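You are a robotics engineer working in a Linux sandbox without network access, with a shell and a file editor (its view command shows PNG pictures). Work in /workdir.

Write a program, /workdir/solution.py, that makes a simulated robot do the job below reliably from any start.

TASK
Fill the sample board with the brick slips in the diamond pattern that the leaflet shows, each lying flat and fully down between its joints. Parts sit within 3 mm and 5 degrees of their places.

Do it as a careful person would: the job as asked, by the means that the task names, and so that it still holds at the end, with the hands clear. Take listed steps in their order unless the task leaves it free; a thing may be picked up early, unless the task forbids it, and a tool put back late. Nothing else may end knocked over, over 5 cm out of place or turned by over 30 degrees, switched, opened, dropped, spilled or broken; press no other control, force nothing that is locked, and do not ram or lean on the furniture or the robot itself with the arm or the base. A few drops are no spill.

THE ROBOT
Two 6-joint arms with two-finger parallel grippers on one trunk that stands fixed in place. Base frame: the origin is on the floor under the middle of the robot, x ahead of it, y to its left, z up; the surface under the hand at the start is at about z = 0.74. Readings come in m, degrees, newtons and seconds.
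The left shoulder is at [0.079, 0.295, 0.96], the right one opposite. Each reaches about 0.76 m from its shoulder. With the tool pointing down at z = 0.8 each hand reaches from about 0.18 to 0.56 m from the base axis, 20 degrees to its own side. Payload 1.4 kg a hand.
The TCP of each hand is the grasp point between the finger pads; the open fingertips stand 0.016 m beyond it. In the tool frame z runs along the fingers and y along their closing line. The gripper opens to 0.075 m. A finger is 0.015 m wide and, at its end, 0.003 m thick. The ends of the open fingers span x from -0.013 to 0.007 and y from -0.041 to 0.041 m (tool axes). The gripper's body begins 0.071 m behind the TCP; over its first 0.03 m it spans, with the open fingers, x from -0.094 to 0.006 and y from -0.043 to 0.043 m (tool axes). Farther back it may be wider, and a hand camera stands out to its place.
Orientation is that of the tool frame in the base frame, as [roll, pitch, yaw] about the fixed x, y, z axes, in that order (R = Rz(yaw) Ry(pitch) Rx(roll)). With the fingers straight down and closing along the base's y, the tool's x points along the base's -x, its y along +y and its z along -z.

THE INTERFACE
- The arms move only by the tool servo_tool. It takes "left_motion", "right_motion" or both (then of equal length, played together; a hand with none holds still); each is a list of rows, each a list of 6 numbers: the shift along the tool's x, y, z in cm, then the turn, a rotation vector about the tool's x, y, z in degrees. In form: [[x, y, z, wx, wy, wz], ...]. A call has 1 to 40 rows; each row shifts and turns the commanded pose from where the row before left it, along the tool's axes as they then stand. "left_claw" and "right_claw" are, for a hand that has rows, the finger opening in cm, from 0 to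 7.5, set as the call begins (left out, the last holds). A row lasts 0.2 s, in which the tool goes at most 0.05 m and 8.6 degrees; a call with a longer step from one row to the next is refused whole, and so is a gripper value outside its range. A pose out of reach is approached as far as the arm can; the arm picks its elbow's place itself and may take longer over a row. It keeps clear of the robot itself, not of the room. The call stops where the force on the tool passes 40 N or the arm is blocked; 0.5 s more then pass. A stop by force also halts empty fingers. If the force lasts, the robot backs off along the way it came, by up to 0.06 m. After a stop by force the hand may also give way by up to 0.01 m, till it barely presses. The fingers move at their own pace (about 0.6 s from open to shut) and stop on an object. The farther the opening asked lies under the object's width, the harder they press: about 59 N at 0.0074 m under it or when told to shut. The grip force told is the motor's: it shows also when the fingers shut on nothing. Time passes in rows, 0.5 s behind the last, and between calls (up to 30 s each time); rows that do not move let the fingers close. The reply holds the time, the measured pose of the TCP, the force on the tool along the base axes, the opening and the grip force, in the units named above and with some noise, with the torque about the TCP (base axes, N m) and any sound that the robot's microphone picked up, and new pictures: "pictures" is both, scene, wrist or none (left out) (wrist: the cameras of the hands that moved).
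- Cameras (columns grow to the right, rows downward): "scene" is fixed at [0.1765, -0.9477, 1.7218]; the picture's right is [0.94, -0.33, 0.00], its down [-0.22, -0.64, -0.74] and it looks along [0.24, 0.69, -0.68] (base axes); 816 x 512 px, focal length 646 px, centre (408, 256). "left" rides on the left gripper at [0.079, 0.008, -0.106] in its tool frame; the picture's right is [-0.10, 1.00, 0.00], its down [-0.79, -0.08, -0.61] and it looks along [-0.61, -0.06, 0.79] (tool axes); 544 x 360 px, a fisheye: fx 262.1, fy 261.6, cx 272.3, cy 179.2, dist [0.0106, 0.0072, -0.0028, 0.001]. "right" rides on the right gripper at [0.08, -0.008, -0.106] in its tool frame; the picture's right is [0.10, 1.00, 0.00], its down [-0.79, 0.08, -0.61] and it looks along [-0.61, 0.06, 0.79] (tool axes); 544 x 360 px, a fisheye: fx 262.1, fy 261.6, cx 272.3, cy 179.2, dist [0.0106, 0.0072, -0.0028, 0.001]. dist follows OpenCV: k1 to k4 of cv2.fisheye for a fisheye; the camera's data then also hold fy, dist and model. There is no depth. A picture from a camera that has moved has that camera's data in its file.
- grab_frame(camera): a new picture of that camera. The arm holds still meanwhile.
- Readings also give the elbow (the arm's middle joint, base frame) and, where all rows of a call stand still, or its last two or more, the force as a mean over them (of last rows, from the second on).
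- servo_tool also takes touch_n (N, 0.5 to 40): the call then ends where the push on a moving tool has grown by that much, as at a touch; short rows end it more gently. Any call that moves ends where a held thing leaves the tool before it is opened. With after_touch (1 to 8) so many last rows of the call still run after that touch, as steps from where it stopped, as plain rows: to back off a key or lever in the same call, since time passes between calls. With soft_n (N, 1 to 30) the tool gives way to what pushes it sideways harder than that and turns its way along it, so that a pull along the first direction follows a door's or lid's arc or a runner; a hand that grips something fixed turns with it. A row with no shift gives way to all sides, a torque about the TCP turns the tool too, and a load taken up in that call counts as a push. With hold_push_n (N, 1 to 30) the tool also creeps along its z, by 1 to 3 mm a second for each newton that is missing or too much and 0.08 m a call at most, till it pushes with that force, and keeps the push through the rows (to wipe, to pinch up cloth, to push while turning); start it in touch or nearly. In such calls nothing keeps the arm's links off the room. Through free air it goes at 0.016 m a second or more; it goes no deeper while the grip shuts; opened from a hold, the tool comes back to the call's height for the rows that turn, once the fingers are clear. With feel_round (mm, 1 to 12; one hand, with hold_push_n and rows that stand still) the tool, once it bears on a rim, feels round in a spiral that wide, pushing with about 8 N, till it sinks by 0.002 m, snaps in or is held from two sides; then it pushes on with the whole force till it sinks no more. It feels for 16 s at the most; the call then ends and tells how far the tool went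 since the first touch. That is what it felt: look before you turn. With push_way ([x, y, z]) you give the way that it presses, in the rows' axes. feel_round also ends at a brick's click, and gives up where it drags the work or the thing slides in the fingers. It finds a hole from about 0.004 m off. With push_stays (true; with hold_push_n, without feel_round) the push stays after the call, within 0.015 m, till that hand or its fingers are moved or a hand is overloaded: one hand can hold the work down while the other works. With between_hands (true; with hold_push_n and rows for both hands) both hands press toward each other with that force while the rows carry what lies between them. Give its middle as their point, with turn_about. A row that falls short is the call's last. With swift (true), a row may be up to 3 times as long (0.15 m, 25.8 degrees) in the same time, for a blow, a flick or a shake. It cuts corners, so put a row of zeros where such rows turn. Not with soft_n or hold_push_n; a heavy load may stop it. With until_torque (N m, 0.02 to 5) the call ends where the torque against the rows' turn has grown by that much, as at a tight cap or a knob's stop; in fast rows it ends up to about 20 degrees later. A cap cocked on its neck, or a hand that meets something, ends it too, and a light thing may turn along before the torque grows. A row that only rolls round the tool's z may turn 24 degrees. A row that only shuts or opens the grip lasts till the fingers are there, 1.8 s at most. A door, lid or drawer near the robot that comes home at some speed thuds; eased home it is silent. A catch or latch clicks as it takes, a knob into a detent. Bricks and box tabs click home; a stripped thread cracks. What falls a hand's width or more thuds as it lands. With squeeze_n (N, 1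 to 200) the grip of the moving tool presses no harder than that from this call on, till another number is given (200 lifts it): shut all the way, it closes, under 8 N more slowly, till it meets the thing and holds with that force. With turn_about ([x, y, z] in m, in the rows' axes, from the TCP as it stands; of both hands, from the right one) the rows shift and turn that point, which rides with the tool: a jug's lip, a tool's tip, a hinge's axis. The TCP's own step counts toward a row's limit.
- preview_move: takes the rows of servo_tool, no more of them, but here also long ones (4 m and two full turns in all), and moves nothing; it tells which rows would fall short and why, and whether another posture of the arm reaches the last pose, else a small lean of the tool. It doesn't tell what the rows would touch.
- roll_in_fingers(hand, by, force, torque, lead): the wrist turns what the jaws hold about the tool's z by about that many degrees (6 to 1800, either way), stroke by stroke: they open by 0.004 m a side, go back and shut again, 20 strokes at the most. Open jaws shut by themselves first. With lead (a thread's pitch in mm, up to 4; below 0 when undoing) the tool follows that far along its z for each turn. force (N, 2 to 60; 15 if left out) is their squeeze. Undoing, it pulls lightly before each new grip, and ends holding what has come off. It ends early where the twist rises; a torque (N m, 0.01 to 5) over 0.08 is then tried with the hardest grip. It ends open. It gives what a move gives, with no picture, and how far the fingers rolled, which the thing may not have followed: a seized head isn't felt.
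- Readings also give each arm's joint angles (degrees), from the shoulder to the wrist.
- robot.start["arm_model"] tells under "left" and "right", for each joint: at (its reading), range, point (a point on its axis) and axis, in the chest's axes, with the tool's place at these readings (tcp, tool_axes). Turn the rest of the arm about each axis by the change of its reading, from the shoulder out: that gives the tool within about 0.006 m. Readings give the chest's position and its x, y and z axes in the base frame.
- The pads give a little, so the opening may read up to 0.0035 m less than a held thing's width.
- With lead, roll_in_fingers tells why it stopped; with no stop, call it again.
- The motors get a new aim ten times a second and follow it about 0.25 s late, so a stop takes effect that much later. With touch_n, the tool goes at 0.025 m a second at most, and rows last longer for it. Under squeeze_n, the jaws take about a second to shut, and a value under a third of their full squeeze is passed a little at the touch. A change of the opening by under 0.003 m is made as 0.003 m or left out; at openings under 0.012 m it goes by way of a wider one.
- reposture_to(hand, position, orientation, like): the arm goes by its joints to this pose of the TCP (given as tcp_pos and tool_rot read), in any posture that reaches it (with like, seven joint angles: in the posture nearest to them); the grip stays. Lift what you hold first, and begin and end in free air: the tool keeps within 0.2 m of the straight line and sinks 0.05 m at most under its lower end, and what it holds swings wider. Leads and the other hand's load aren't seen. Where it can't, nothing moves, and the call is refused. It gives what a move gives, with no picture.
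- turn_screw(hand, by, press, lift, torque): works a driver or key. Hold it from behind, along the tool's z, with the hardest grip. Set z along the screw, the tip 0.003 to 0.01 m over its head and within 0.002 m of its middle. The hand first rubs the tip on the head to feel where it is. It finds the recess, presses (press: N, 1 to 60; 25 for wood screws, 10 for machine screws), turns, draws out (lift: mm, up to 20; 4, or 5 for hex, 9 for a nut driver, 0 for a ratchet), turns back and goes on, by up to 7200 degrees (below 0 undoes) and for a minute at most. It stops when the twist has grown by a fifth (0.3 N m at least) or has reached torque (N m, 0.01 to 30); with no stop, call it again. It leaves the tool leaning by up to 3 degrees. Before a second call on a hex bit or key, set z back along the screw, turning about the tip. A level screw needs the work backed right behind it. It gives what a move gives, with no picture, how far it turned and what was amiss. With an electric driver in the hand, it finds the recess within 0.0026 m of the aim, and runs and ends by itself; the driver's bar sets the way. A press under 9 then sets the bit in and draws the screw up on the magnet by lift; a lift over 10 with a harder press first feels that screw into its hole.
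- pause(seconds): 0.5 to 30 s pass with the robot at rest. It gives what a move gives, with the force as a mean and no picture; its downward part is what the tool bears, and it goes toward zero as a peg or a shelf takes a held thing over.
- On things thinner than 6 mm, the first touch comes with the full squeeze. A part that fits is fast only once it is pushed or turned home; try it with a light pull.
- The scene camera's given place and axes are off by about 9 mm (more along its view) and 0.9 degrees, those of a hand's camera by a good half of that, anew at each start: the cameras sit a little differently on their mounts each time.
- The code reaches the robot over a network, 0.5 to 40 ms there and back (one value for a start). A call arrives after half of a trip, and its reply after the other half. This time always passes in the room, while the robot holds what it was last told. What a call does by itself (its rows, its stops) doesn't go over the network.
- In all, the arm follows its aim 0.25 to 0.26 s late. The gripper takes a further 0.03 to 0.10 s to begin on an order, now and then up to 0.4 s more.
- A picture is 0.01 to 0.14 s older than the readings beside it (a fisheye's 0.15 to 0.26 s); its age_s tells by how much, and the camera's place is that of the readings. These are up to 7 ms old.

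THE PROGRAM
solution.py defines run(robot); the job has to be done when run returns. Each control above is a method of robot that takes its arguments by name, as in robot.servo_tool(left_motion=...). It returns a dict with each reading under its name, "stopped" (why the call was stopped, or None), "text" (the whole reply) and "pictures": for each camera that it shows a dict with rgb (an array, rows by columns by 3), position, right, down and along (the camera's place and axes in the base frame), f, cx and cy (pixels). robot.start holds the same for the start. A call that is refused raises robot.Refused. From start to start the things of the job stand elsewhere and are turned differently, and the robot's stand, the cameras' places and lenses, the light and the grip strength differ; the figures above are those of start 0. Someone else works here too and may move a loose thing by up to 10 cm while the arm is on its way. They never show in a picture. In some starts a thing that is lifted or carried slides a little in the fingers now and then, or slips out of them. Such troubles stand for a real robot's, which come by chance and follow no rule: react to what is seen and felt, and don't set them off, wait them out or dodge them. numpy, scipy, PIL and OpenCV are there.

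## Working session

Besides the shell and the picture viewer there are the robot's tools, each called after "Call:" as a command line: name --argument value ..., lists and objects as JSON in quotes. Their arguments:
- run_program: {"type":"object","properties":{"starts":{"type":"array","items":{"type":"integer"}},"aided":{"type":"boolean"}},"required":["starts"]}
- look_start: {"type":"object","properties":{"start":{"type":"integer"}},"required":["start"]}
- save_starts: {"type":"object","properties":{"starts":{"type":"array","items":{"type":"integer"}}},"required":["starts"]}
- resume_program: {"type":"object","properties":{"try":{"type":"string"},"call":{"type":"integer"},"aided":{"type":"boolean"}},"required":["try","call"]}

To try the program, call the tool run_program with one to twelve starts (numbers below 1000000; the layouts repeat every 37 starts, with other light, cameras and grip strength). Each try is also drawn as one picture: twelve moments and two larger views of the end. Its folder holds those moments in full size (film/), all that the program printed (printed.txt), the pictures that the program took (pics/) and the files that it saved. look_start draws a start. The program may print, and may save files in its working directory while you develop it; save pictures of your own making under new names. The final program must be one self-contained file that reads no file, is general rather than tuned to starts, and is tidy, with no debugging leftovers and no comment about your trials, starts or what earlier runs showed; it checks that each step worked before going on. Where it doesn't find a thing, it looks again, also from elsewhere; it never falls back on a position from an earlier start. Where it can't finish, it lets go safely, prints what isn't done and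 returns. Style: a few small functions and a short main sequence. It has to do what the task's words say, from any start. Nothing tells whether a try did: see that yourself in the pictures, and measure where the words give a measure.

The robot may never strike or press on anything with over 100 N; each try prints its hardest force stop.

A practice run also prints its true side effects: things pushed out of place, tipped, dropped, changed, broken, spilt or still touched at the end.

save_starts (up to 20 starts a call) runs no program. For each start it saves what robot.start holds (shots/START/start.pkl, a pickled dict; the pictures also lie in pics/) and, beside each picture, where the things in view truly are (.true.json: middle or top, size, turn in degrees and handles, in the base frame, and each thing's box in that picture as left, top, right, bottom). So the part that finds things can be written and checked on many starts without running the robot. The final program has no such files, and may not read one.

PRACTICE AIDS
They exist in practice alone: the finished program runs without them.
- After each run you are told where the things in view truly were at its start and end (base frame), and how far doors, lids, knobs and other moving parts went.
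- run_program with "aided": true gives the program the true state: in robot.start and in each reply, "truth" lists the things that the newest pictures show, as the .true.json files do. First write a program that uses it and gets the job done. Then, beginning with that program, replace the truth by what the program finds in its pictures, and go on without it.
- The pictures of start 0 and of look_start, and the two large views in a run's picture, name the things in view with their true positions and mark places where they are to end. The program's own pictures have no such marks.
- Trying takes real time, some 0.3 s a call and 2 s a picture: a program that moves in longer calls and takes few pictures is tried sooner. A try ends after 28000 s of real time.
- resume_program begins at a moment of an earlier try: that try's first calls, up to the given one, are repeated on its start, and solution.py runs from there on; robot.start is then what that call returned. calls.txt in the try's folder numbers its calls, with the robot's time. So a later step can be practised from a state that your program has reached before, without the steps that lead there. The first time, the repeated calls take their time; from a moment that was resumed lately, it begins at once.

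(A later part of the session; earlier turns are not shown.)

```bash
cd /workdir && cat src/a_geom.py src/b_view.py src/c_models.py src/d_chain.py
```

```text
"""Fill the sample board with brick slips in the leaflet's diamond pattern.

The arms' readings are too rough for the pockets, so everything is done in the board's own frame: each picture of a
hand's camera is fitted to the board's joints, and each arm learns its errors from these fits. Slips are found by
colour and outline. Each one is picked, measured in the fingers, lowered into its pocket and checked in a picture.
"""
import itertools
from collections import namedtuple

import cv2
import numpy as np

DEG = np.pi / 180
EX, EY, EZ = np.eye(3)


# ---------------------------------------------------------------- poses

def frame(shift=(0, 0, 0), turn=(0, 0, 0)):
    """The 4 x 4 pose with this place and this rotation vector."""
    pose = np.eye(4)
    pose[:3, :3] = cv2.Rodrigues(np.array(turn, float))[0]
    pose[:3, 3] = shift
    return pose


def from_axes(axes, place):
    """The pose whose x, y and z axes lie nearest to the three given."""
    u, _, v = np.linalg.svd(np.array(axes, float).T)
    pose = frame(place)
    pose[:3, :3] = u @ v
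    return pose


def invert(pose):
    back = np.eye(4)
    back[:3, :3] = pose[:3, :3].T
    back[:3, 3] = -pose[:3, 3] @ pose[:3, :3]
    return back


def apply(pose, points):
    return np.asarray(points) @ pose[:3, :3].T + pose[:3, 3]


def twist(pose):
    """Shift and rotation vector of a pose, as six numbers."""
    r = pose[:3, :3]
    axis = np.array([r[2, 1] - r[1, 2], r[0, 2] - r[2, 0], r[1, 0] - r[0, 1]]) / 2
    sine = np.linalg.norm(axis)
    return np.r_[pose[:3, 3], axis * np.arctan2(sine, (np.trace(r) - 1) / 2) / max(sine, 1e-12)]


def twisted(six):
    return frame(six[:3], six[3:])


def doubt_of(shifts, turns):
    """The covariance of a pose with these standard deviations, in mm and degrees."""
    return np.diag(np.r_[np.broadcast_to(shifts, 3) / 1000, np.broadcast_to(turns, 3) * DEG] ** 2)


def shifted(pose, shift):
    return frame(shift) @ pose


def alike(one, other, distance, degrees):
    between = invert(one) @ other
    return np.linalg.norm(between[:3, 3]) < distance and np.trace(between[:3, :3]) > 1 + 2 * np.cos(degrees * DEG)


def unit(vectors):
    return vectors / (np.linalg.norm(vectors, axis=-1, keepdims=True) + 1e-12)


def corners(half):
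    return np.array(list(itertools.product((-1, 1), repeat=3))) * half


# ---------------------------------------------------------------- pictures and edge fitting

# Points on edges, the way along each, and the way across it: to its brighter side or, where it has a hue,
# to the side that shows this hue. A crease shows it on both sides.
Edges = namedtuple("Edges", "points along across hue crease")
# A fitted pose, its covariance, and which of the edge points were found in the picture.
Fit = namedtuple("Fit", "pose cov found edges")


def edges_of(rows):
    return Edges(*(np.concatenate(part) for part in zip(np.zeros((5, 0, 3)), *rows)))


def edge(points, along, across, hue=0, crease=False):
    return Edges(*np.broadcast_arrays(points, along, across, hue, crease))


def some(edges, keep):
    return Edges(*(part[keep] for part in edges))


def sample(image, pixels):
    """The image at fractional pixels, of shape (m, n, 2)."""
    pixels = pixels.astype(np.float32)
    return cv2.remap(image, pixels[..., 0], pixels[..., 1], cv2.INTER_LINEAR)


class View:
    """A picture of a hand's fisheye camera."""

    def __init__(self, picture, balance=1.0):
        self.lens = picture
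        self.image = cv2.GaussianBlur((picture["rgb"] * balance).astype(np.float32), (0, 0), 0.7)
        self.read_pose = from_axes([picture[k] for k in ("right", "down", "along")], picture["position"])
        rows, columns = self.image.shape[:2]
        v, u = np.mgrid[:rows, :columns]
        self.usable = ((np.hypot(u - picture["cx"], v - picture["cy"]) < 0.505 * columns)
                       & (u > 2) & (v > 2) & (u < columns - 3) & (v < rows - 3))

    def project(self, points):
        """Pixels of points given in the camera's frame."""
        lens = self.lens
        radius = np.hypot(points[..., 0], points[..., 1]) + 1e-12
        angle = np.arctan2(radius, points[..., 2])
        scale = angle * np.polyval(np.r_[lens["dist"][::-1], 1], angle ** 2) / radius
        return np.stack([lens["f"] * points[..., 0] * scale + lens["cx"],
                         lens["fy"] * points[..., 1] * scale + lens["cy"]], -1)

    def lookup(self, image, points):
        """The image's values where these points of the camera's frame are seen."""
        pixels = np.rint(self.project(points)).astype(int)
        return image[np.clip(pixels[..., 1], 0, len(image) - 1), np.clip(pixels[..., 0], 0, image.shape[1] - 1)]

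    def rectify(self, image, camera, xs, ys, z):
        """The image laid onto a level grid, as seen by a camera at this pose."""
        grid = np.stack(np.broadcast_arrays(xs[:, None], ys, z), -1)
        return sample(image, self.project(apply(invert(camera), grid).astype(np.float32)))

    def sees(self, points):
        return self.lookup(self.usable, points)

    def cover(self, solids, margin=3):
        """Rule out the pixels that show these convex solids, each given by its corners."""
        mask = np.zeros(self.usable.shape, np.uint8)
        for solid in solids:
            cv2.fillConvexPoly(mask, cv2.convexHull(np.rint(self.project(solid)).astype(np.int32)), 1)
        self.usable = self.usable & (cv2.dilate(mask, np.ones((2 * margin + 1,) * 2, np.uint8)) == 0)

    def contrasts(self, pose, edges, reach):
        """Contrast across each edge in half pixels up to `reach`, and the pixels per change of pose."""
        pixels = self.project(apply(pose, edges.points))
        slopes = np.stack([self.project(apply(pose, edges.points + 1e-5 * e)) - pixels for e in np.eye(3)], 1) / 1e-5
        along = unit(np.einsum("nk,nkc->nc", edges.along, slopes))
        across = along[:, ::-1] * (-1, 1)
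        gain = np.einsum("nkc,nc->nk", slopes, across)
        side = np.where((gain * edges.across).sum(1) < 0, -1, 1)[:, None]
        across, gain = across * side, gain * side
        steps = np.arange(-2 * reach - 4, 2 * reach + 5) / 2
        line = pixels[:, None] + across[:, None] * steps[:, None]
        profile = sum(sample(self.image, line + along[:, None] * s) for s in (-1.5, 0, 1.5)) / 3
        grey, hue = profile.mean(2), np.einsum("nsc,nc->ns", profile, edges.hue)
        brighter, more_hue = grey[:, 5:-3] - grey[:, 3:-5], hue[:, 5:-3] - hue[:, 3:-5]
        hued = np.clip(hue / (grey + 10) / 0.13 - 0.2, 0, 1)
        outline = more_hue + 0.13 * np.linalg.norm(edges.hue, axis=1, keepdims=True) * np.abs(brighter)
        step = np.where(edges.crease[:, :1], np.abs(brighter) * hued[:, :-8], outline)
        contrast = np.where(edges.hue.any(1)[:, None], step * hued[:, 8:], brighter)
        level = grey.mean(1)[:, None] + 30
        return contrast / level, np.hstack([gain, np.cross(edges.points, gain)])


def search_pose(view, pose, edges, doubt):
    """The change of pose, drawn from ever narrower clouds, that lays most edges on contrast."""
    rng, spread = np.random.default_rng(0), np.linalg.cholesky(doubt)
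    blur = np.linalg.norm(view.contrasts(pose, edges, 1)[1] @ spread, axis=1)
    reach = int(np.clip(3 * np.percentile(blur, 80), 4, 40))
    contrast, gain = view.contrasts(pose, edges, reach)
    strength, gain = np.tanh(contrast / 0.1).astype(np.float32), gain @ spread
    best = np.zeros((1, 6))
    for width in (1, 0.6, 0.35, 0.2, 0.1, 0.05):
        blurred = cv2.GaussianBlur(strength, (0, 0), sigmaX=max(0.5, 0.25 * width * reach), sigmaY=0.01)
        cloud = np.vstack([best, best[rng.integers(len(best), size=800)] + rng.normal(size=(800, 6)) * width])
        at = np.clip(np.rint(2 * (cloud @ gain.T + reach)).astype(int), 0, 4 * reach)
        score = blurred[np.arange(len(gain)), at].mean(1) - 0.002 * (cloud ** 2).sum(1)
        best = cloud[np.argsort(-score)[:12]]
    return spread @ best[0]


def edge_offsets(view, pose, edges, reach):
    """How many pixels from its expected place each edge is seen, and whether it is seen at all."""
    contrast, gain = view.contrasts(pose, edges, reach)
    peak = np.argmax(contrast[:, 1:-1], 1) + 1
    before, top, after = (contrast[np.arange(len(peak)), peak + k] for k in (-1, 0, 1))
    offset = (peak + 0.5 * (before - after) / np.minimum(before - 2 * top + after, -1e-9)) / 2 - reach
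    return offset, (top > 0.02) & (top >= before) & (top >= after), gain


def align(view, pose, visible_edges, doubt):
    """Fit a model's pose in the camera's frame; `doubt` is the covariance of `pose` along the model's axes."""
    guess, edges, prior = pose, visible_edges(pose), np.linalg.inv(doubt)
    if len(edges.points) >= 12:
        pose = pose @ twisted(search_pose(view, pose, edges, doubt))
        edges = visible_edges(pose)
    if len(edges.points) < 12:
        return Fit(guess, doubt, np.zeros(len(edges.points), bool), edges)
    for reach in (4, 3, 3, 2, 2, 2):
        offset, found, gain = edge_offsets(view, pose, edges, reach)
        drift, change = twist(invert(guess) @ pose), np.zeros(6)
        for _ in range(5):
            weight = found / (1 + ((offset - gain @ change) / (0.25 * reach)) ** 2)
            information = gain.T @ (gain * weight[:, None]) + prior
            change = np.linalg.solve(information, gain.T @ (offset * weight) - prior @ drift)
        pose = pose @ twisted(change)
    return Fit(pose, np.linalg.inv(information), found & (np.abs(offset - gain @ change) < 1), edges)


def support(fit):
    return fit.found.mean() if len(fit.found) else 0.0


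def behind_boxes(eye, points, boxes):
    """Which points are hidden from `eye` by boxes, each given as (pose, half size)."""
    hidden = np.zeros(len(points), bool)
    for pose, half in boxes:
        start = apply(invert(pose), eye)
        ray = apply(invert(pose), points) - start + 1e-12
        low, high = (-half - start) / ray, (half - start) / ray
        enter, leave = np.minimum(low, high).max(1), np.maximum(low, high).min(1)
        hidden |= (enter < leave) & (enter < 1) & (leave > 0)
    return hidden


# ---------------------------------------------------------------- the hand's shape (tool frame)

TIP = 0.016
CAMERA_BODY = (0.087, 0, -0.115)
FINGER_Z = np.array([13.3, 11.3, 5.3, -2.7, -12.7, -22.7, -37.7, -52.7, -66.7]) * 1e-3
FINGER_THICK = np.array([2.5, 2.75, 3.7, 5.0, 6.5, 10.1, 16.1, 22.0, 25.0]) * 1e-3
FINGER_FRONT = np.array([6.8, 6.9, 7.0, 7.2, 7.3, 7.5, 7.8, 8.1, 8.4]) * 1e-3
FINGER_BACK = np.array([-4.5, -4.9, -11.9, -19.6, -27.9, -36.0, -48.0, -60.0, -71.0]) * 1e-3
PAD_RELIEF = -0.0004 + 0.04 * (FINGER_Z[0] - FINGER_Z)
BODY_POINTS = np.vstack([corners(0.02) + CAMERA_BODY, *itertools.product(
    np.linspace(-0.094, 0.008, 4), np.linspace(-0.066, 0.066, 5), (-0.066, -0.101))])


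def finger_sections(opening, side):
    """The four corners of a finger at each height, from its tip to its root."""
    inner, outer = side * (opening / 2 + PAD_RELIEF), side * (opening / 2 + FINGER_THICK)
    return np.stack([np.c_[x, y, FINGER_Z] for x, y in (
        (FINGER_FRONT, outer), (FINGER_BACK, inner), (FINGER_FRONT, inner), (FINGER_BACK, outer))], 1)


def hand_solids(opening):
    solids = [corners((0.052, 0.0125, 0.02)) + (-0.043, y, -0.0837) for y in np.linspace(-0.055, 0.055, 6)]
    for side in (-1, 1):
        sections = finger_sections(opening, side)
        solids += [np.vstack(pair) for pair in zip(sections, sections[1:])]
    return solids


def hand_points(opening):
    """Points that mark out the fingers, the gripper's body and the camera."""
    fingers = np.vstack([finger_sections(opening, side) for side in (-1, 1)]).reshape(-1, 3)
    return np.vstack([fingers + EZ * (TIP - FINGER_Z[0]), BODY_POINTS])


def finger_outline(opening):
    """The edges at which the fingers stand dark against the table, seen from the hand's camera."""
    rows = []
    for side in (-1, 1):
        sections = finger_sections(opening, side)
        for corner, last, bright in ((0, -0.0507, side * EY), (1, -0.0267, -side * EY)):
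            heights = np.arange(0.0093, last, -0.002)
            line = np.stack([np.interp(-heights, -FINGER_Z, c) for c in sections[:, corner].T], 1)
            rows.append(edge(line, unit(np.gradient(line, axis=0)), bright))
        tip = np.linspace(sections[0, 0], sections[0, 2], 5)[1:-1]
        rows += [edge(tip, EY, EX + EZ)] * 2
    return edges_of(rows)


# ---------------------------------------------------------------- the board and the slips
# The board's frame lies at the middle of the label, level with the joints' tops, x away from the robot.
# A slip's frame lies at its middle, x along its course, z through its face.

COURSE, STRETCH = 0.060, 0.110
JOINT_TOP, JOINT_FOOT = 0.0025, 0.0045      # half widths of a joint, above and below its chamfer
CHAMFER, POCKET_DEPTH = 0.003, 0.010
FULL, HALF = np.array([0.050, 0.025, 0.010]), np.array([0.0225, 0.025, 0.010])
BEVEL = 0.00025
SIZE = {"red": FULL, "yellow": FULL, "grey": FULL, "half": HALF}
# A slip's tint against the board's (log of red over green, and of green over blue), how far that may stray,
# and a blend of red, green and blue that is high on the slip and nought on the board.
TINT = {"red": (0.64, 0.18), "half": (0.64, 0.18), "yellow": (0.18, 0.52), "grey": (-0.02, -0.18)}
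TINT_SPREAD = {"red": 0.33, "half": 0.33, "yellow": 0.22, "grey": 0.115}
HUE = {"red": (1, -0.5, -0.5), "half": (1, -0.5, -0.5), "yellow": (0.5, 0.3, -0.8), "grey": (-1.2, -1.2, 2.4)}
LEAFLET = (("red", "yellow", "red"),
           ("half", "grey", "grey", "half"),
           ("grey", None, "grey"),
           ("half", "grey", "grey", "half"),
           ("red", "yellow", "red"))


class Pocket:
    """A place between the joints, and the kind of slip that belongs in it."""

    def __init__(self, kind, course, x, y):
        self.kind, self.course = kind, course
        self.middle = np.array([x, y, 0.0])
        self.cell = SIZE[kind][1::-1] + 0.005
        self.seat = frame((x, y, SIZE[kind][2] - POCKET_DEPTH), (0, 0, 90 * DEG))
        self.filled, self.nudges = False, 0


def leaflet_pockets():
    pockets = []
    for course, kinds in enumerate(LEAFLET):
        y = 1.5 * STRETCH
        for kind in kinds:
            length = STRETCH / 2 if kind == "half" else STRETCH
            if kind:
                pockets.append(Pocket(kind, course, (2 - course) * COURSE, y - length / 2))
            y -= length
    return pockets


def pocket_edges(view, pose, pocket):
    """The edges of an empty pocket's walls that the camera can tell apart."""
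    eye, rows = invert(pose)[:3, 3], []
    for axis, sign in itertools.product((0, 1), (-1, 1)):
        out, along = sign * np.eye(3)[axis], np.eye(3)[1 - axis]
        span = pocket.cell[1 - axis] - 0.009
        steps = np.linspace(-span, span, int(span / 0.0035))[:, None]
        centre = pocket.middle + out * pocket.cell[axis] + steps * along
        lines = [centre - out * JOINT_TOP, centre - out * JOINT_FOOT - EZ * CHAMFER,
                 centre - out * JOINT_FOOT - EZ * POCKET_DEPTH]
        distance = np.linalg.norm(centre - eye, axis=1)
        sight = unit(centre - eye)
        lean = np.arctan2(sight @ out, -sight[:, 2])
        pixels = view.lens["f"] / distance
        chamfer = pixels * ((JOINT_FOOT - JOINT_TOP) * np.cos(lean) + CHAMFER * np.sin(lean))
        wall = pixels * (POCKET_DEPTH - CHAMFER) * np.sin(lean)
        rows += [edge(lines[0][(wall < 0.7) | (chamfer > 3.5)], along, out),
                 edge(lines[1][(wall > 3) & (chamfer > 3.5)], along, out),
                 edge(lines[2][wall > 3], along, -out)]
    edges = edges_of(rows)
    mouth = edges.points + (eye - edges.points) * (-edges.points[:, 2:] / (eye[2] - edges.points[:, 2:]))
    return some(edges, (np.abs(mouth - pocket.middle)[:, :2] < pocket.cell - JOINT_TOP + 1e-4).all(1))


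def slip_edges(view, pose, kind, step=0.004):
    """The edges of a slip that face the camera and that it can tell apart."""
    eye, half, rows = invert(pose)[:3, 3], SIZE[kind] - BEVEL, []
    for axis, i, j in ((0, 1, 2), (1, 0, 2), (2, 0, 1)):
        span = half[axis] - 0.003
        for si, sj in itertools.product((-1, 1), repeat=2):
            inward = -si * np.eye(3)[i] - sj * np.eye(3)[j]
            points = np.linspace(-span, span, int((span + 0.026) / step))[:, None] * np.eye(3)[axis] - inward * half
            sight = np.array([si * eye[i] - half[i], sj * eye[j] - half[j]])
            widths = 2 * half[[j, i]] * sight / np.hypot(*sight) * view.lens["f"] / np.linalg.norm(eye)
            if widths.max() > 2.5:
                rows.append(edge(points, np.eye(3)[axis], inward, HUE[kind], widths.min() > 2.5))
    return edges_of(rows)


def in_sight(view, pose, edges, boxes=()):
    """The edges that neither the hand nor boxes hide; the boxes are given in the model's frame."""
    keep = view.sees(apply(pose, edges.points))
    return some(edges, keep & ~behind_boxes(invert(pose)[:3, 3], edges.points, boxes))


# ---------------------------------------------------------------- the arms

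JOINTS = [0, 1, 3, 4, 5, 6]


class Chain:
    """An arm's kinematics as its readings have it."""

    def __init__(self, start, side):
        model = start["arm_model"][side]
        chest = from_axes(start["chest axes"], start["chest position"])
        self.zero = np.radians(model["at"])[JOINTS]
        self.limits = np.radians(model["range"])[JOINTS].T
        self.points = apply(chest, model["point"])[JOINTS]
        self.axes = unit(np.array(model["axis"])[JOINTS] @ chest[:3, :3].T)
        self.home = chest @ from_axes(model["tool_axes"], model["tcp"])
        self.spins = np.zeros((6, 4, 4))
        self.spins[:, :3, :3] = np.cross(np.eye(3), self.axes[:, None])
        self.spins[:, :3, 3] = np.cross(self.points, self.axes)

    def links(self, joints):
        angles = (joints - self.zero)[:, None, None]
        turns = np.eye(4) + np.sin(angles) * self.spins + (1 - np.cos(angles)) * self.spins @ self.spins
        return np.array(list(itertools.accumulate(turns, np.matmul)))

    def tool(self, joints):
        return self.links(joints)[-1] @ self.home

    def camera_gap(self, joints):
        """How far the hand's camera is from the middle of the upper arm."""
        links = self.links(joints)
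        shoulder, elbow = (apply(links[i], self.points[i]) for i in (1, 2))
        camera = apply(links[-1] @ self.home, CAMERA_BODY)
        return np.linalg.norm(np.linspace(shoulder, elbow, 20) - camera, axis=1).min()

    def jacobian(self, joints):
        """The tool's twist, in its own axes, for a turn of each joint."""
        links = self.links(joints)
        links = invert(links[-1] @ self.home) @ links
        axes = np.einsum("nij,nj->ni", links[:, :3, :3], self.axes)
        points = np.einsum("nij,nj->ni", links[:, :3, :3], self.points) + links[:, :3, 3]
        return np.vstack([np.cross(points, axes).T, axes.T])

    def solve(self, pose, joints=None):
        """The joint angles, elbow up, that give this pose; None if there are none."""
        if joints is None:
            out = complex(*(apply(pose, -0.16 * EZ) - self.points[0])[:2])
            swing, roll = self.axes[0, 2] * np.angle([out, -out / complex(*pose[:2, 0])])
            joints = np.r_[swing, np.radians([40, 80, 50, 90]), roll]
        for _ in range(20):
            miss = twist(invert(self.tool(joints)) @ pose)
            if np.abs(miss).max() < 1e-6:
                return joints
            slopes = self.jacobian(joints)
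            step = np.linalg.solve(slopes.T @ slopes + 1e-8 * np.eye(6), slopes.T @ miss)
            joints = joints + step * min(1, 0.4 / np.abs(step).max())
        return None

    def refine(self, joints, pose):
        """Rough joint angles for a pose, made exact if possible."""
        exact = self.solve(pose, joints)
        return joints if exact is None else exact

    def rows(self, start, end, step):
        """Rows for servo_tool that take the joints evenly from start to end, by at most `step` a row."""
        # An elbow that is nearly straight follows quick moves only late.
        elbow_step = max(0.6 * DEG, 0.08 * (min(start[2], end[2]) - 25 * DEG))
        for count in itertools.count(1 + int(abs(end[2] - start[2]) / elbow_step)):
            poses = [self.tool(joints) for joints in np.linspace(start, end, count + 1)]
            rows = np.array([twist(invert(a) @ b) for a, b in zip(poses, poses[1:])])
            if (np.linalg.norm(rows.reshape(-1, 2, 3), axis=2) < (step, 8.4 * DEG)).all():
                return (rows * np.repeat([100, 1 / DEG], 3)).tolist()


def pose_at(position, orientation):
    roll, pitch, yaw = np.radians(orientation)
    return frame(position, EZ * yaw) @ frame(turn=EY * pitch) @ frame(turn=EX * roll)


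def read_pose(reply, side):
    return pose_at(reply[side + "_tcp_pos"], reply[side + "_tool_rot"])
```

```bash
cd /workdir && cat src/e_finding.py src/f_arm.py
```

```text
# ---------------------------------------------------------------- finding the board and the slips

TABLE = -0.022                              # the table's height in the board's frame
BOARD_BOX = (frame(EZ * TABLE), np.array([0.165, 0.18, -TABLE]))
GRID = 0.003
Slip = namedtuple("Slip", "kind pose")


def white_balance(view, camera, pockets):
    """The gains of red, green and blue that make the floors of the pockets grey."""
    floors = apply(invert(camera), [pocket.middle - EZ * POCKET_DEPTH for pocket in pockets])
    colours = view.lookup(cv2.blur(view.image, (7, 7)), floors[view.sees(floors)])
    return np.median(colours.mean(1, keepdims=True) / colours, 0)


def colour_maps(view):
    """For each kind, an image that is 1 where its colour shows, -1 where not, and 0 where nothing is seen."""
    logs = np.log(cv2.GaussianBlur(view.image, (0, 0), 0.8) + 4)
    tints = logs[..., :2] - logs[..., 1:]
    return {kind: (np.clip(2.3 - 2.3 * np.linalg.norm(tints - tint, axis=2) / TINT_SPREAD[kind], -1, 1)
                   * view.usable).astype(np.float32) for kind, tint in TINT.items()}


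def turned_grid(reach, yaw):
    """The coordinates of a square of grid cells, in axes that are turned by `yaw`."""
    steps = GRID * np.arange(-int(reach / GRID), int(reach / GRID) + 1)
    return np.stack(np.meshgrid(steps, steps, indexing="ij"), -1) @ frame(turn=EZ * yaw)[:2, :2]


def ridges(image):
    return cv2.GaussianBlur(image, (0, 0), 0.8) - cv2.GaussianBlur(image, (0, 0), 2.5)


def joint_pattern(pockets, yaw):
    cells = turned_grid(0.21, yaw)
    inside = (np.abs(cells) < (2.5 * COURSE + JOINT_TOP, 1.5 * STRETCH + JOINT_TOP)).all(2)
    for pocket in pockets:
        inside &= (np.abs(cells - pocket.middle[:2]) > pocket.cell - JOINT_TOP).any(2)
    return ridges(inside.astype(np.float32))


def board_guesses(view, camera, pockets):
    """Likely poses of the board in the camera's frame, for a camera that may be tipped unknowingly."""
    xs = ys = np.arange(-0.39, 0.39, GRID)
    patterns = {yaw: joint_pattern(pockets, yaw) for yaw in np.radians(np.arange(-18, 19, 3))}
    relief, guesses = np.log(view.image.mean(2) + 10), []
    for tip in itertools.product(np.radians([-7, -3.5, 0, 3.5, 7]), repeat=2):
        tipped = frame(camera[:3, 3], tip + (0,)) @ shifted(camera, -camera[:3, 3])
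        level = np.clip(ridges(view.rectify(relief, tipped, xs, ys, 0)), -0.1, 0.1)
        level *= cv2.erode(view.rectify(view.usable.astype(np.uint8), tipped, xs, ys, 0), np.ones((5, 5)))
        for yaw, pattern in patterns.items():
            _, score, _, (j, i) = cv2.minMaxLoc(cv2.filter2D(level, -1, pattern, borderType=cv2.BORDER_CONSTANT))
            guesses.append((score, invert(tipped) @ frame((xs[i], ys[j], 0), EZ * yaw)))
    return [pose for _, pose in sorted(guesses, key=lambda guess: -guess[0])[:4]]


def slip_boxes(slips, margin=-0.0005):
    return [(slip.pose, SIZE[slip.kind] + margin) for slip in slips]


def seated(pockets):
    return [Slip(pocket.kind, pocket.seat) for pocket in pockets if pocket.filled]


def fit_board(view, pose, doubt, pockets, loose):
    """Fit the board by its empty pockets and the slips that sit in the others."""
    def visible_edges(pose):
        rows = [pocket_edges(view, pose, pocket) for pocket in pockets if not pocket.filled]
        for slip in seated(pockets):
            edges = slip_edges(view, pose @ slip.pose, slip.kind, 0.007)
            turn = slip.pose[:3, :3].T
            edges = Edges(apply(slip.pose, edges.points), edges.along @ turn, edges.across @ turn, *edges[3:])
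            rows.append(some(edges, edges.points[:, 2] > 0.008))
        return in_sight(view, pose, edges_of(rows), slip_boxes(seated(pockets) + loose))

    first = align(view, pose, visible_edges, doubt)
    return align(view, first.pose, visible_edges, doubt_of(2, 0.7))


def fit_slip(view, camera, slip, doubt, others=()):
    """Fit a slip whose pose in the board's frame is roughly known; gives the slip and the fit."""
    def visible_edges(pose):
        boxes = [(invert(camera @ pose) @ box, half) for box, half in slip_boxes(others) + [BOARD_BOX]]
        return in_sight(view, pose, slip_edges(view, pose, slip.kind), boxes)

    fit = align(view, invert(camera) @ slip.pose, visible_edges, doubt)
    return Slip(slip.kind, camera @ fit.pose), fit


def face_points(slip, inset=0.004):
    """Points spread over a slip's face, in the board's frame."""
    x, y, z = SIZE[slip.kind] - (inset, inset, 0)
    return apply(slip.pose, list(itertools.product(np.linspace(-x, x, 9), np.linspace(-y, y, 5), [z])))


def slip_corners(slip):
    return apply(slip.pose, corners(SIZE[slip.kind]))


def colour_share(view, colours, camera, slip):
    """From 1 if the slip's whole face shows its colour to -1 if it shows another; 0 if it is hidden."""
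    return view.lookup(colours[slip.kind], apply(invert(camera), face_points(slip))).mean()


def share_shown(view, camera, slip, distance=0.44):
    """How much of a slip and its surround is in the picture; 0 if the camera is too far or too low."""
    sight = camera[:3, 3] - slip.pose[:3, 3]
    shown = view.sees(apply(invert(camera), face_points(slip, -0.004)))
    return shown.mean() * (np.linalg.norm(sight) < distance and unit(sight)[2] > 0.5)


def raised(slip):
    return slip.pose[2, 3] > TABLE + 0.016


def steep(slip):
    return abs(slip.pose[2, 2]) < np.cos(33 * DEG)


def sides_seen(slip, fit):
    """On how many of a slip's four sides edges were found; 0 if too many of all its edges were not."""
    up = np.abs(slip.pose[2, :3]).argmax()
    level = fit.found & (fit.edges.along[:, up] == 0)
    sides = [level & (fit.edges.across[:, axis] == sign) for axis in range(3) for sign in (-1, 1) if axis != up]
    return sum(side.sum() >= 4 for side in sides) * (support(fit) > (0.58 if up == 2 else 0.87))


def evenness(view, camera, slip):
    """The share of a slip's face that is as bright at the rim as a little farther in."""
    rim, inner = (view.lookup(view.image, apply(invert(camera), face_points(slip, inset))).sum(1) + 10
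                  for inset in (0.002, 0.009))
    return (np.abs(np.log(rim / inner)) < 0.15).mean()


def footprint_pattern(half, yaw):
    outside = (np.abs(turned_grid(0.066, yaw)) - half[:2]).max(2)
    inside, ring = outside < -0.001, (outside > 0.001) & (outside < 0.008)
    return (inside / inside.sum() - 0.5 * ring / ring.sum()).astype(np.float32)


def slip_guesses(view, colours, camera, floor, stance=np.eye(4)):
    """Slips that would explain the colours if they rested at this height, with a score for each."""
    xs, ys = (camera[axis, 3] + np.arange(-0.33, 0.33, GRID) for axis in (0, 1))
    yaws = np.radians(np.arange(0, 180, 7.5))
    for kind in SIZE:
        half = np.abs(stance[:3, :3]) @ SIZE[kind]
        ground = np.minimum(*(view.rectify(colours[kind], camera, xs, ys, floor + z) for z in (0.012, 2 * half[2])))
        scores = np.array([cv2.filter2D(ground, -1, footprint_pattern(half, yaw)) for yaw in yaws])
        best = scores.max(0)
        for i, j in np.argwhere((best > 0.6) & (best == cv2.dilate(best, np.ones((11, 11))))):
            pose = frame((xs[i], ys[j], floor + half[2]), EZ * yaws[scores[:, i, j].argmax()]) @ stance
            for turn in (0, 90) if kind == "half" else (0,):
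                yield best[i, j], Slip(kind, pose @ frame(turn=EZ * turn * DEG))


def stray_guesses(view, colours, camera):
    """Guesses at slips that have fallen: they may lie on something, lean on it or stand on edge."""
    yield from slip_guesses(view, colours, camera, 0.004)
    for score, guess in slip_guesses(view, colours, camera, -0.008):
        lengthwise = 40 if guess.kind == "half" else 16
        for tip in (EX * 0, EX * 40, EX * -40, EY * lengthwise, EY * -lengthwise):
            yield score, Slip(guess.kind, guess.pose @ frame(turn=tip * DEG))
    for floor in (TABLE, -0.004):
        for score, guess in slip_guesses(view, colours, camera, floor, frame(turn=EX * 90 * DEG)):
            faces_away = apply(invert(guess.pose), camera[:3, 3])[2] < 0
            yield score, Slip(guess.kind, guess.pose @ frame(turn=EY * np.pi * faces_away))


def touches(points, boxes):
    return any((np.abs(apply(invert(pose), points)) < half).all(1).any() for pose, half in boxes)


def overlap(one, other):
    """Whether two slips would take up the same room."""
    return any(touches(face_points(a, 0.012) - 0.01 * a.pose[:3, 2], slip_boxes([b]))
               for a, b in ((one, other), (other, one)))


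def on_board(slip):
    return (np.abs(face_points(slip, 0)[:, :2]) < BOARD_BOX[1][:2]).all(1).any()


def lies_home(view, camera, pocket, slips):
    """Whether the right slip is seen to lie flat and fully down in a pocket."""
    home, others = Slip(pocket.kind, pocket.seat), [slip for slip in slips if slip.pose is not pocket.seat]
    if share_shown(view, camera, home, 0.28) < 0.7:
        return False
    (slip, fit), (tipped, tipped_fit) = (fit_slip(view, camera, home, doubt, others)
                                         for doubt in (doubt_of(0.5, 0.4), doubt_of(4, (8, 5, 3))))
    if support(tipped_fit) > support(fit) + 0.04:
        slip, fit = tipped, tipped_fit
    off = face_points(slip, 0) - face_points(home, 0)
    trace("CHECK", pocket.kind, pocket.course, pocket.middle[1], sides_seen(slip, fit), support(fit), fit is tipped_fit, np.abs(off[:, :2]).max() * 1000, off[:, 2].max() * 1000)
    return sides_seen(slip, fit) == 4 and np.abs(off[:, :2]).max() < 0.003 and off[:, 2].max() < 0.006


def explained(camera, slip, others):
    """Whether other slips of its colour show where this one would."""
    face, alikes = face_points(slip, 0.008), [other for other in others if TINT[other.kind] == TINT[slip.kind]]
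    return behind_boxes(camera[:3, 3], face + 0.2 * (face - camera[:3, 3]), slip_boxes(alikes)).mean() > 0.6


def propped(camera, slip, others):
    """Whether a slip stands on edge, or has the board or one of the others under it."""
    props = slip_boxes([other for other in others if not explained(camera, slip, [other])], 0.003) + [BOARD_BOX]
    back = face_points(slip, 0) - 0.02 * slip.pose[:3, 2]
    return abs(slip.pose[2, 2]) < 0.5 or touches(back * (1, 1, 0) + EZ * TABLE / 2, props)


def find_slips(view, camera, placed, known, strays):
    """The loose slips in good view: those flat on the table and, if asked, strays."""
    colours, found, slips = colour_maps(view), [], []

    def try_out(score, guess, doubt, sides):
        slip, fit = fit_slip(view, camera, guess, doubt, placed)
        score += 2 * support(fit) + 2 * evenness(view, camera, slip) + 0.004 * fit.found.sum()
        return [(score, slip, support(fit))] if sides_seen(slip, fit) >= sides else []

    for score, guess in slip_guesses(view, colours, camera, TABLE):
        sides, shown = (3, 0.6) if guess.kind != "half" or score > 1.35 else (4, 0.8)
        if share_shown(view, camera, guess) >= shown:
            found += try_out(score + 0.1, guess, doubt_of((4, 4, 1.5), (0.6, 0.6, 6)), sides)
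    sure = placed + [slip for _, slip, share in found if share > 0.9 and slip.kind != "half"]
    props = known + [slip for _, slip, _ in found]
    for score, guess in stray_guesses(view, colours, camera) if strays else ():
        if share_shown(view, camera, guess, 0.34) >= 0.8 and not explained(camera, guess, sure):
            fitted = try_out(score, guess, doubt_of(5, (12, 7, 6)), 4)
            found += [option for option in fitted if propped(camera, option[1], props)]
    for _, slip, _ in sorted(found, key=lambda option: -option[0]):
        if not explained(camera, slip, slips + placed) and not any(overlap(slip, other) for other in slips):
            slips.append(slip)
    return slips


# ---------------------------------------------------------------- an arm that learns its errors

BOARD_GUESS = np.array([0.4, 0.0, 0.74 - TABLE])    # where to look first: on the table, within both arms' reach
# What may be off, and what changes from look to look: six joints, the camera's mount, the board's pose.
ERROR_SPREAD = np.r_[np.radians([1, 1.5, 1.5, 4, 4, 4]), [0.003] * 3, [0.6 * DEG] * 3,
                     0.2, 0.2, 0.01, [0.4 * DEG] * 2, 0.3]
JITTER = np.r_[[0.15 * DEG] * 6, [0.0004] * 3, [0.05 * DEG] * 3, np.zeros(6)]
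# How far each joint trails its command, and how much farther for each metre that the arm is stretched out.
FRICTION, FRICTION_BY_REACH = np.radians([[0.11, 0.05, 0.24, 0.15, 0.14, 0.13], [0, 1.45, 0, 0, 0, 0]])
STIFFNESS = np.array([80, 80, 80, 10, 10, 10])      # N m for each radian that a joint gives way
MOST_GIVE = 0.07                            # an arm that trails its command by much more counts as blocked
STILL = [[0.0] * 6]
HOVER = 0.05
# The plate that the robot is built on, which may overhang the table, and the room that the hand leaves round it.
STAND_MIDDLE, STAND_HALF = np.array([0, 0, 0.83]), np.array([0.16, 0.425, 0.04])
LEAST_BERTH, BERTH, WIDE_BERTH = (0.004, 0.012, 0.004), (0.007, 0.02, 0.008), (0.013, 1, 0.014)


class Arm(Chain):
    """An arm in the board's frame."""

    def __init__(self, robot, side):
        super().__init__(robot.start, side)
        self.robot, self.side, self.sign = robot, side, 1 if side == "left" else -1
        self.mount = invert(read_pose(robot.start, side)) @ View(robot.start["pictures"][side]).read_pose
        self.errors, self.lasting, self.doubt = np.zeros(18), np.zeros(18), np.diag(ERROR_SPREAD ** 2)
        self.aim, self.sag, self.slack = self.zero, np.zeros(6), np.zeros(6)
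        self.balance, self.in_step = 1.0, True
        self.failed = []                    # poses of the hand from which a move has not worked
        self.note(robot.start)

    def note(self, reply):
        self.reply, self.opening = reply, reply[self.side + "_grip_width"]
        self.joints = self.refine(np.radians(reply[self.side + "_joint angles"])[JOINTS], read_pose(reply, self.side))

    def board(self, errors=None):
        """The board's pose in the base frame."""
        return shifted(twisted((self.errors if errors is None else errors)[12:]), BOARD_GUESS)

    def camera(self, joints=None, errors=None):
        joints, errors = self.joints if joints is None else joints, self.errors if errors is None else errors
        return invert(self.board(errors)) @ self.tool(joints + errors[:6]) @ self.mount @ twisted(errors[6:12])

    def hand(self, joints=None):
        """The true pose of the TCP."""
        return self.camera(joints) @ invert(self.mount)

    def joints_for(self, hand, near=None):
        """The joint readings at which the TCP truly has this pose; None if there are none."""
        offsets = self.errors[:6]
        tool = self.board() @ hand @ self.mount @ invert(self.mount @ twisted(self.errors[6:12]))
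        joints = self.solve(tool, None if near is None else near + offsets)
        return None if joints is None else joints - offsets

    def expected_board(self, errors):
        """The board's pose in the camera's frame, and how it changes with each error."""
        camera = self.camera(errors=errors)
        slopes = [twist(camera @ invert(self.camera(errors=errors + 1e-6 * e))) / 1e-6 for e in np.eye(18)]
        return invert(camera), np.array(slopes).T

    def board_doubt(self):
        slopes = self.expected_board(self.errors)[1]
        return slopes @ (self.doubt + np.diag(JITTER ** 2)) @ slopes.T

    def learn(self, fit):
        """Take a sight of the board into the errors, as an iterated Kalman filter does."""
        pose, slopes = self.expected_board(self.lasting)
        miss = twist(invert(pose) @ fit.pose)
        surprise = miss @ np.linalg.solve(self.board_doubt() + fit.cov, miss) / 6
        jitter = np.diag(JITTER ** 2) * max(1, surprise)
        doubt = self.doubt + 0.04 * jitter
        total = doubt + jitter
        for _ in range(4):
            pose, slopes = self.expected_board(self.errors)
            weights = slopes.T @ np.linalg.inv(slopes @ total @ slopes.T + fit.cov)
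            news = weights @ (twist(invert(pose) @ fit.pose) + slopes @ (self.errors - self.lasting))
            self.errors = self.lasting + total @ news
        self.lasting = self.lasting + doubt @ news
        doubt = doubt - doubt @ weights @ slopes @ doubt
        self.doubt = (doubt + doubt.T) / 2

    def picture(self):
        return self.robot.grab_frame(camera=self.side)["pictures"][self.side]

    def fit_fingers(self):
        """Find where the camera truly sits by the fingers' outline; tells whether that was seen."""
        view, outline = View(self.picture()), finger_outline(self.opening)
        fit = align(view, invert(self.mount), lambda _: outline, doubt_of(6, 0.4))
        fit = align(view, fit.pose, lambda _: outline, doubt_of(1.5, 0.3))
        if support(fit) > 0.7:
            self.mount = invert(fit.pose)
        return support(fit) > 0.7

    def view(self):
        """A new picture, with the hand's own parts ruled out."""
        view = View(self.picture(), self.balance)
        view.cover([apply(invert(self.mount), solid) for solid in hand_solids(self.opening)])
        return view

    def strain(self, hand, opening, rise=0.04, least_bend=26):
        """How near a pose, and the way up from it, come to the arm's limits: 0 if at ease, inf if beyond them."""
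        if np.linalg.norm(apply(self.board(), hand[:3, 3]) - self.points[1]) > 0.76:
            return np.inf
        raised = self.joints_for(shifted(hand, EZ * rise))
        joints = None if raised is None else self.joints_for(hand, raised)
        if joints is None:
            return np.inf
        room = np.minimum(joints - self.limits[0], self.limits[1] - joints) - 4 * DEG
        room[2] = min(raised[2], joints[2]) - least_bend * DEG
        gap = min((np.abs(apply(self.tool(at), hand_points(opening)) - STAND_MIDDLE) - STAND_HALF - berth).max(1).min()
                  for at, berth in ((joints, BERTH), (raised, LEAST_BERTH)))
        camera_gap = min(self.camera_gap(joints), self.camera_gap(raised)) - 0.069
        ease = np.r_[room / np.radians([8, 8, 20, 8, 8, 8]), gap / 0.006, camera_gap / 0.012]
        failures = sum(alike(hand, failed, 0.015, 10) for failed in self.failed)
        return np.inf if ease.min() < 0 else np.clip(1 - ease, 0, 1).sum() + failures

    def call(self, control, **orders):
        """Make a move; tells whether it ran through."""
        try:
            self.note(control(**orders))
        except self.robot.Refused as refusal:
            print("A move was refused:", refusal)
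            return False
        if self.reply["stopped"] or "out of reach" in self.reply["text"]:
            trace("STOPPED", self.reply["stopped"], [line for line in self.reply["text"].split("\n") if "of reach" in line])
            self.aim, self.in_step = self.joints, False
            return False
        return True

    def servo(self, rows, claw=None):
        """Play rows, in as many calls as they need; tells whether they ran through."""
        for first in range(0, len(rows), 40):
            orders = {self.side + "_motion": rows[first:first + 40]}
            if claw is not None:
                orders[self.side + "_claw"] = 100 * claw
            if not self.call(self.robot.servo_tool, **orders):
                return False
        return True

    def reposture(self, position, orientation, **posture):
        """Go to a pose as it is read, which also makes the commanded pose known."""
        if self.call(self.robot.reposture_to, hand=self.side, position=position, orientation=orientation, **posture):
            self.aim, self.in_step = self.refine(self.joints, pose_at(position, orientation)), True
            self.sag, self.slack = self.aim - self.joints, np.zeros(6)

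    def get_in_step(self):
        """After a move that fell short, the commanded pose is only roughly known: command the present one."""
        for tries in range(4):
            if not self.in_step and tries:      # refused, as it is very near the robot's body: step away from that
                self.servo([[*((EX + EZ) @ self.tool(self.joints)[:3, :3]), 0, 0, 0]] + STILL)
                self.aim = self.joints + self.sag
            if not self.in_step:
                self.reposture(*(self.reply[self.side + key] for key in ("_tcp_pos", "_tool_rot")),
                               like=self.reply[self.side + "_joint angles"])

    def off_stand(self, joints, berth=LEAST_BERTH):
        """These joint angles or, if they take the hand too near the stand, those with which it passes ahead of it."""
        tool, half = self.tool(joints), STAND_HALF + berth
        points = apply(tool, hand_points(self.opening)) - STAND_MIDDLE
        inside = points[(np.abs(points) < half).all(1)]
        return self.refine(joints, shifted(tool, EX * (half[0] - inside[:, 0].min()))) if len(inside) else joints

    def drive(self, path, step=0.01, claw=None, free=True):
        """Move through these joint angles, aiming past each by as much as weight and friction hold the joints back."""
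        if any(goal is None for goal in path):
            return False
        rows, joints = [], self.joints
        for goal in path:
            way = np.clip((goal - joints) / (0.08 * DEG), -1, 1)
            friction = FRICTION + FRICTION_BY_REACH * np.linalg.norm(self.tool(goal)[:2, 3] - self.points[0, :2])
            self.slack = self.slack + np.abs(way) * (np.sign(way) * friction - self.slack)
            lead = self.sag + self.slack
            start, end = self.aim if rows else self.off_stand(joints + lead), self.off_stand(goal + lead)
            rows = (rows or self.rows(self.aim, start, 0.01)) + self.rows(start, end, step)
            self.aim, joints = end, goal
        if not self.servo(rows + STILL * (1 if joints[2] > 55 * DEG else 5), claw):
            return False
        if free:
            sag = self.aim - self.joints - self.slack
            droop = np.linalg.norm(self.jacobian(self.joints)[:3] @ sag)
            self.sag = sag / max(1, droop / 0.025, np.abs(sag).max() / (7 * DEG))
        return True

    def miss(self, hand):
        """How far the ends of a slip between the fingers are from where this pose has them; height counts less."""
        points = np.array([[-0.04, 0, 0.02], [0.04, 0, 0.02]])
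        return np.linalg.norm((apply(self.hand(), points) - apply(hand, points)) * (1, 1, 0.4), axis=1).max()

    def go(self, *hands, **manner):
        """Go a short way through these poses; tells whether nothing stopped the arm."""
        return self.drive([self.joints_for(hand, self.joints) for hand in hands], **manner)

    def drag(self, hand, way):
        """Press down with the fingertips at a pose and go along a way, aiming off by as much as the joints give."""
        path, pull = [], 5 * unit(way)
        for share, force in [(0, -7 * EZ)] + [(share, pull - 7 * EZ) for share in np.linspace(0, 1, 6)]:
            joints, push = self.joints_for(shifted(hand, share * way - 0.003 * EZ), self.joints), force @ hand[:3, :3]
            if joints is not None:
                slopes = self.jacobian(joints)
                give = np.r_[push, np.cross(EZ * TIP, push)] @ slopes / STIFFNESS
                path.append(joints + give / max(1, np.linalg.norm(slopes[:3] @ give) / MOST_GIVE))
        self.drive(path, step=0.006, free=False)
        trace("DRAG", m6(invert(shifted(hand, way)) @ self.hand()), (self.hand()[:3, 3] - hand[:3, 3]) * 1000, way * 1000, self.reply[self.side + "_ft_force"])

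    def close_in(self, hand, heights, within):
        """Step down through these heights over a pose, correcting on the way; tells whether the last was met."""
        for i, height in enumerate(heights + heights[-1:] * 3):
            goal = shifted(hand, EZ * height)
            if not self.go(goal):
                return False
            if i + 1 >= len(heights) and self.miss(goal) < within:
                break
        return self.miss(goal) < 3 * within

    def reach_down(self, hand):
        """Take the open fingers down to a pose; tells whether they have got there."""
        return (self.close_in(hand, [0.024, 0.019], 0.002) and self.go(hand, free=False)
                and max(self.miss(hand), abs(self.hand()[2, 3] - hand[2, 3])) < 0.006)

    def cleared(self, joints, points, lowest, wider=0.0, berth=BERTH):
        """These joint angles, changed so that points of the hand stay above a height and clear of the robot."""
        hand = self.hand(joints)
        up = max(0, lowest - apply(hand, points)[:, 2].min())
        outward = unit((self.tool(joints)[:3, 3] - self.points[0]) * (1, 1, 0))
        wider += 1.5 * max(0, 0.075 - self.camera_gap(joints))
        moved = self.joints_for(shifted(hand, wider * outward + up * EZ), joints)
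        moved = self.off_stand(joints if moved is None else moved, berth)
        return np.clip(moved, *(self.limits + [[3 * DEG], [-3 * DEG]]))

    def travel(self, hands, lowest, load=(), **manner):
        """Go a long way through poses, keeping the hand and the points of its load above a height."""
        points, goals = np.vstack([hand_points(self.opening), *load]), [self.joints_for(hand) for hand in hands]
        for higher, wider in ((0, 0), (0, 0.04), (0.06, 0.04)) if goals[-1] is not None else ():
            self.get_in_step()
            path = [self.joints]
            for goal in (goal for goal in goals if goal is not None):
                path += list(np.linspace(path[-1], goal, 2 + int(np.abs(goal - path[-1]).max() / (12 * DEG)))[1:])
            path = [self.cleared(joints, points, lowest + higher, wider, WIDE_BERTH) for joints in path[:-1]]
            if self.drive(path + [self.off_stand(goals[-1], WIDE_BERTH), goals[-1]], step=0.035, **manner):
                return True
            if self.reply["stopped"]:
                break
        return False

    def rise(self):
        """Lift the hand, at first in the plane of its fingers; at the end of its reach, by the shoulder alone."""
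        hand = self.hand()
        back = shifted(hand, 0.018 * unit(EZ - hand[2, 1] * hand[:3, 1]))
        path = [self.joints_for(pose, self.joints) for pose in (back, shifted(back, EZ * (HOVER - 0.018)))]
        if any(joints is None for joints in path):
            path = [self.joints - 5 * DEG * np.eye(6)[1]]
        return self.drive(path[:-1] + [self.cleared(path[-1], hand_points(self.opening), -1)])

    def claw(self, opening):
        return self.servo(STILL * 3, claw=opening)
```

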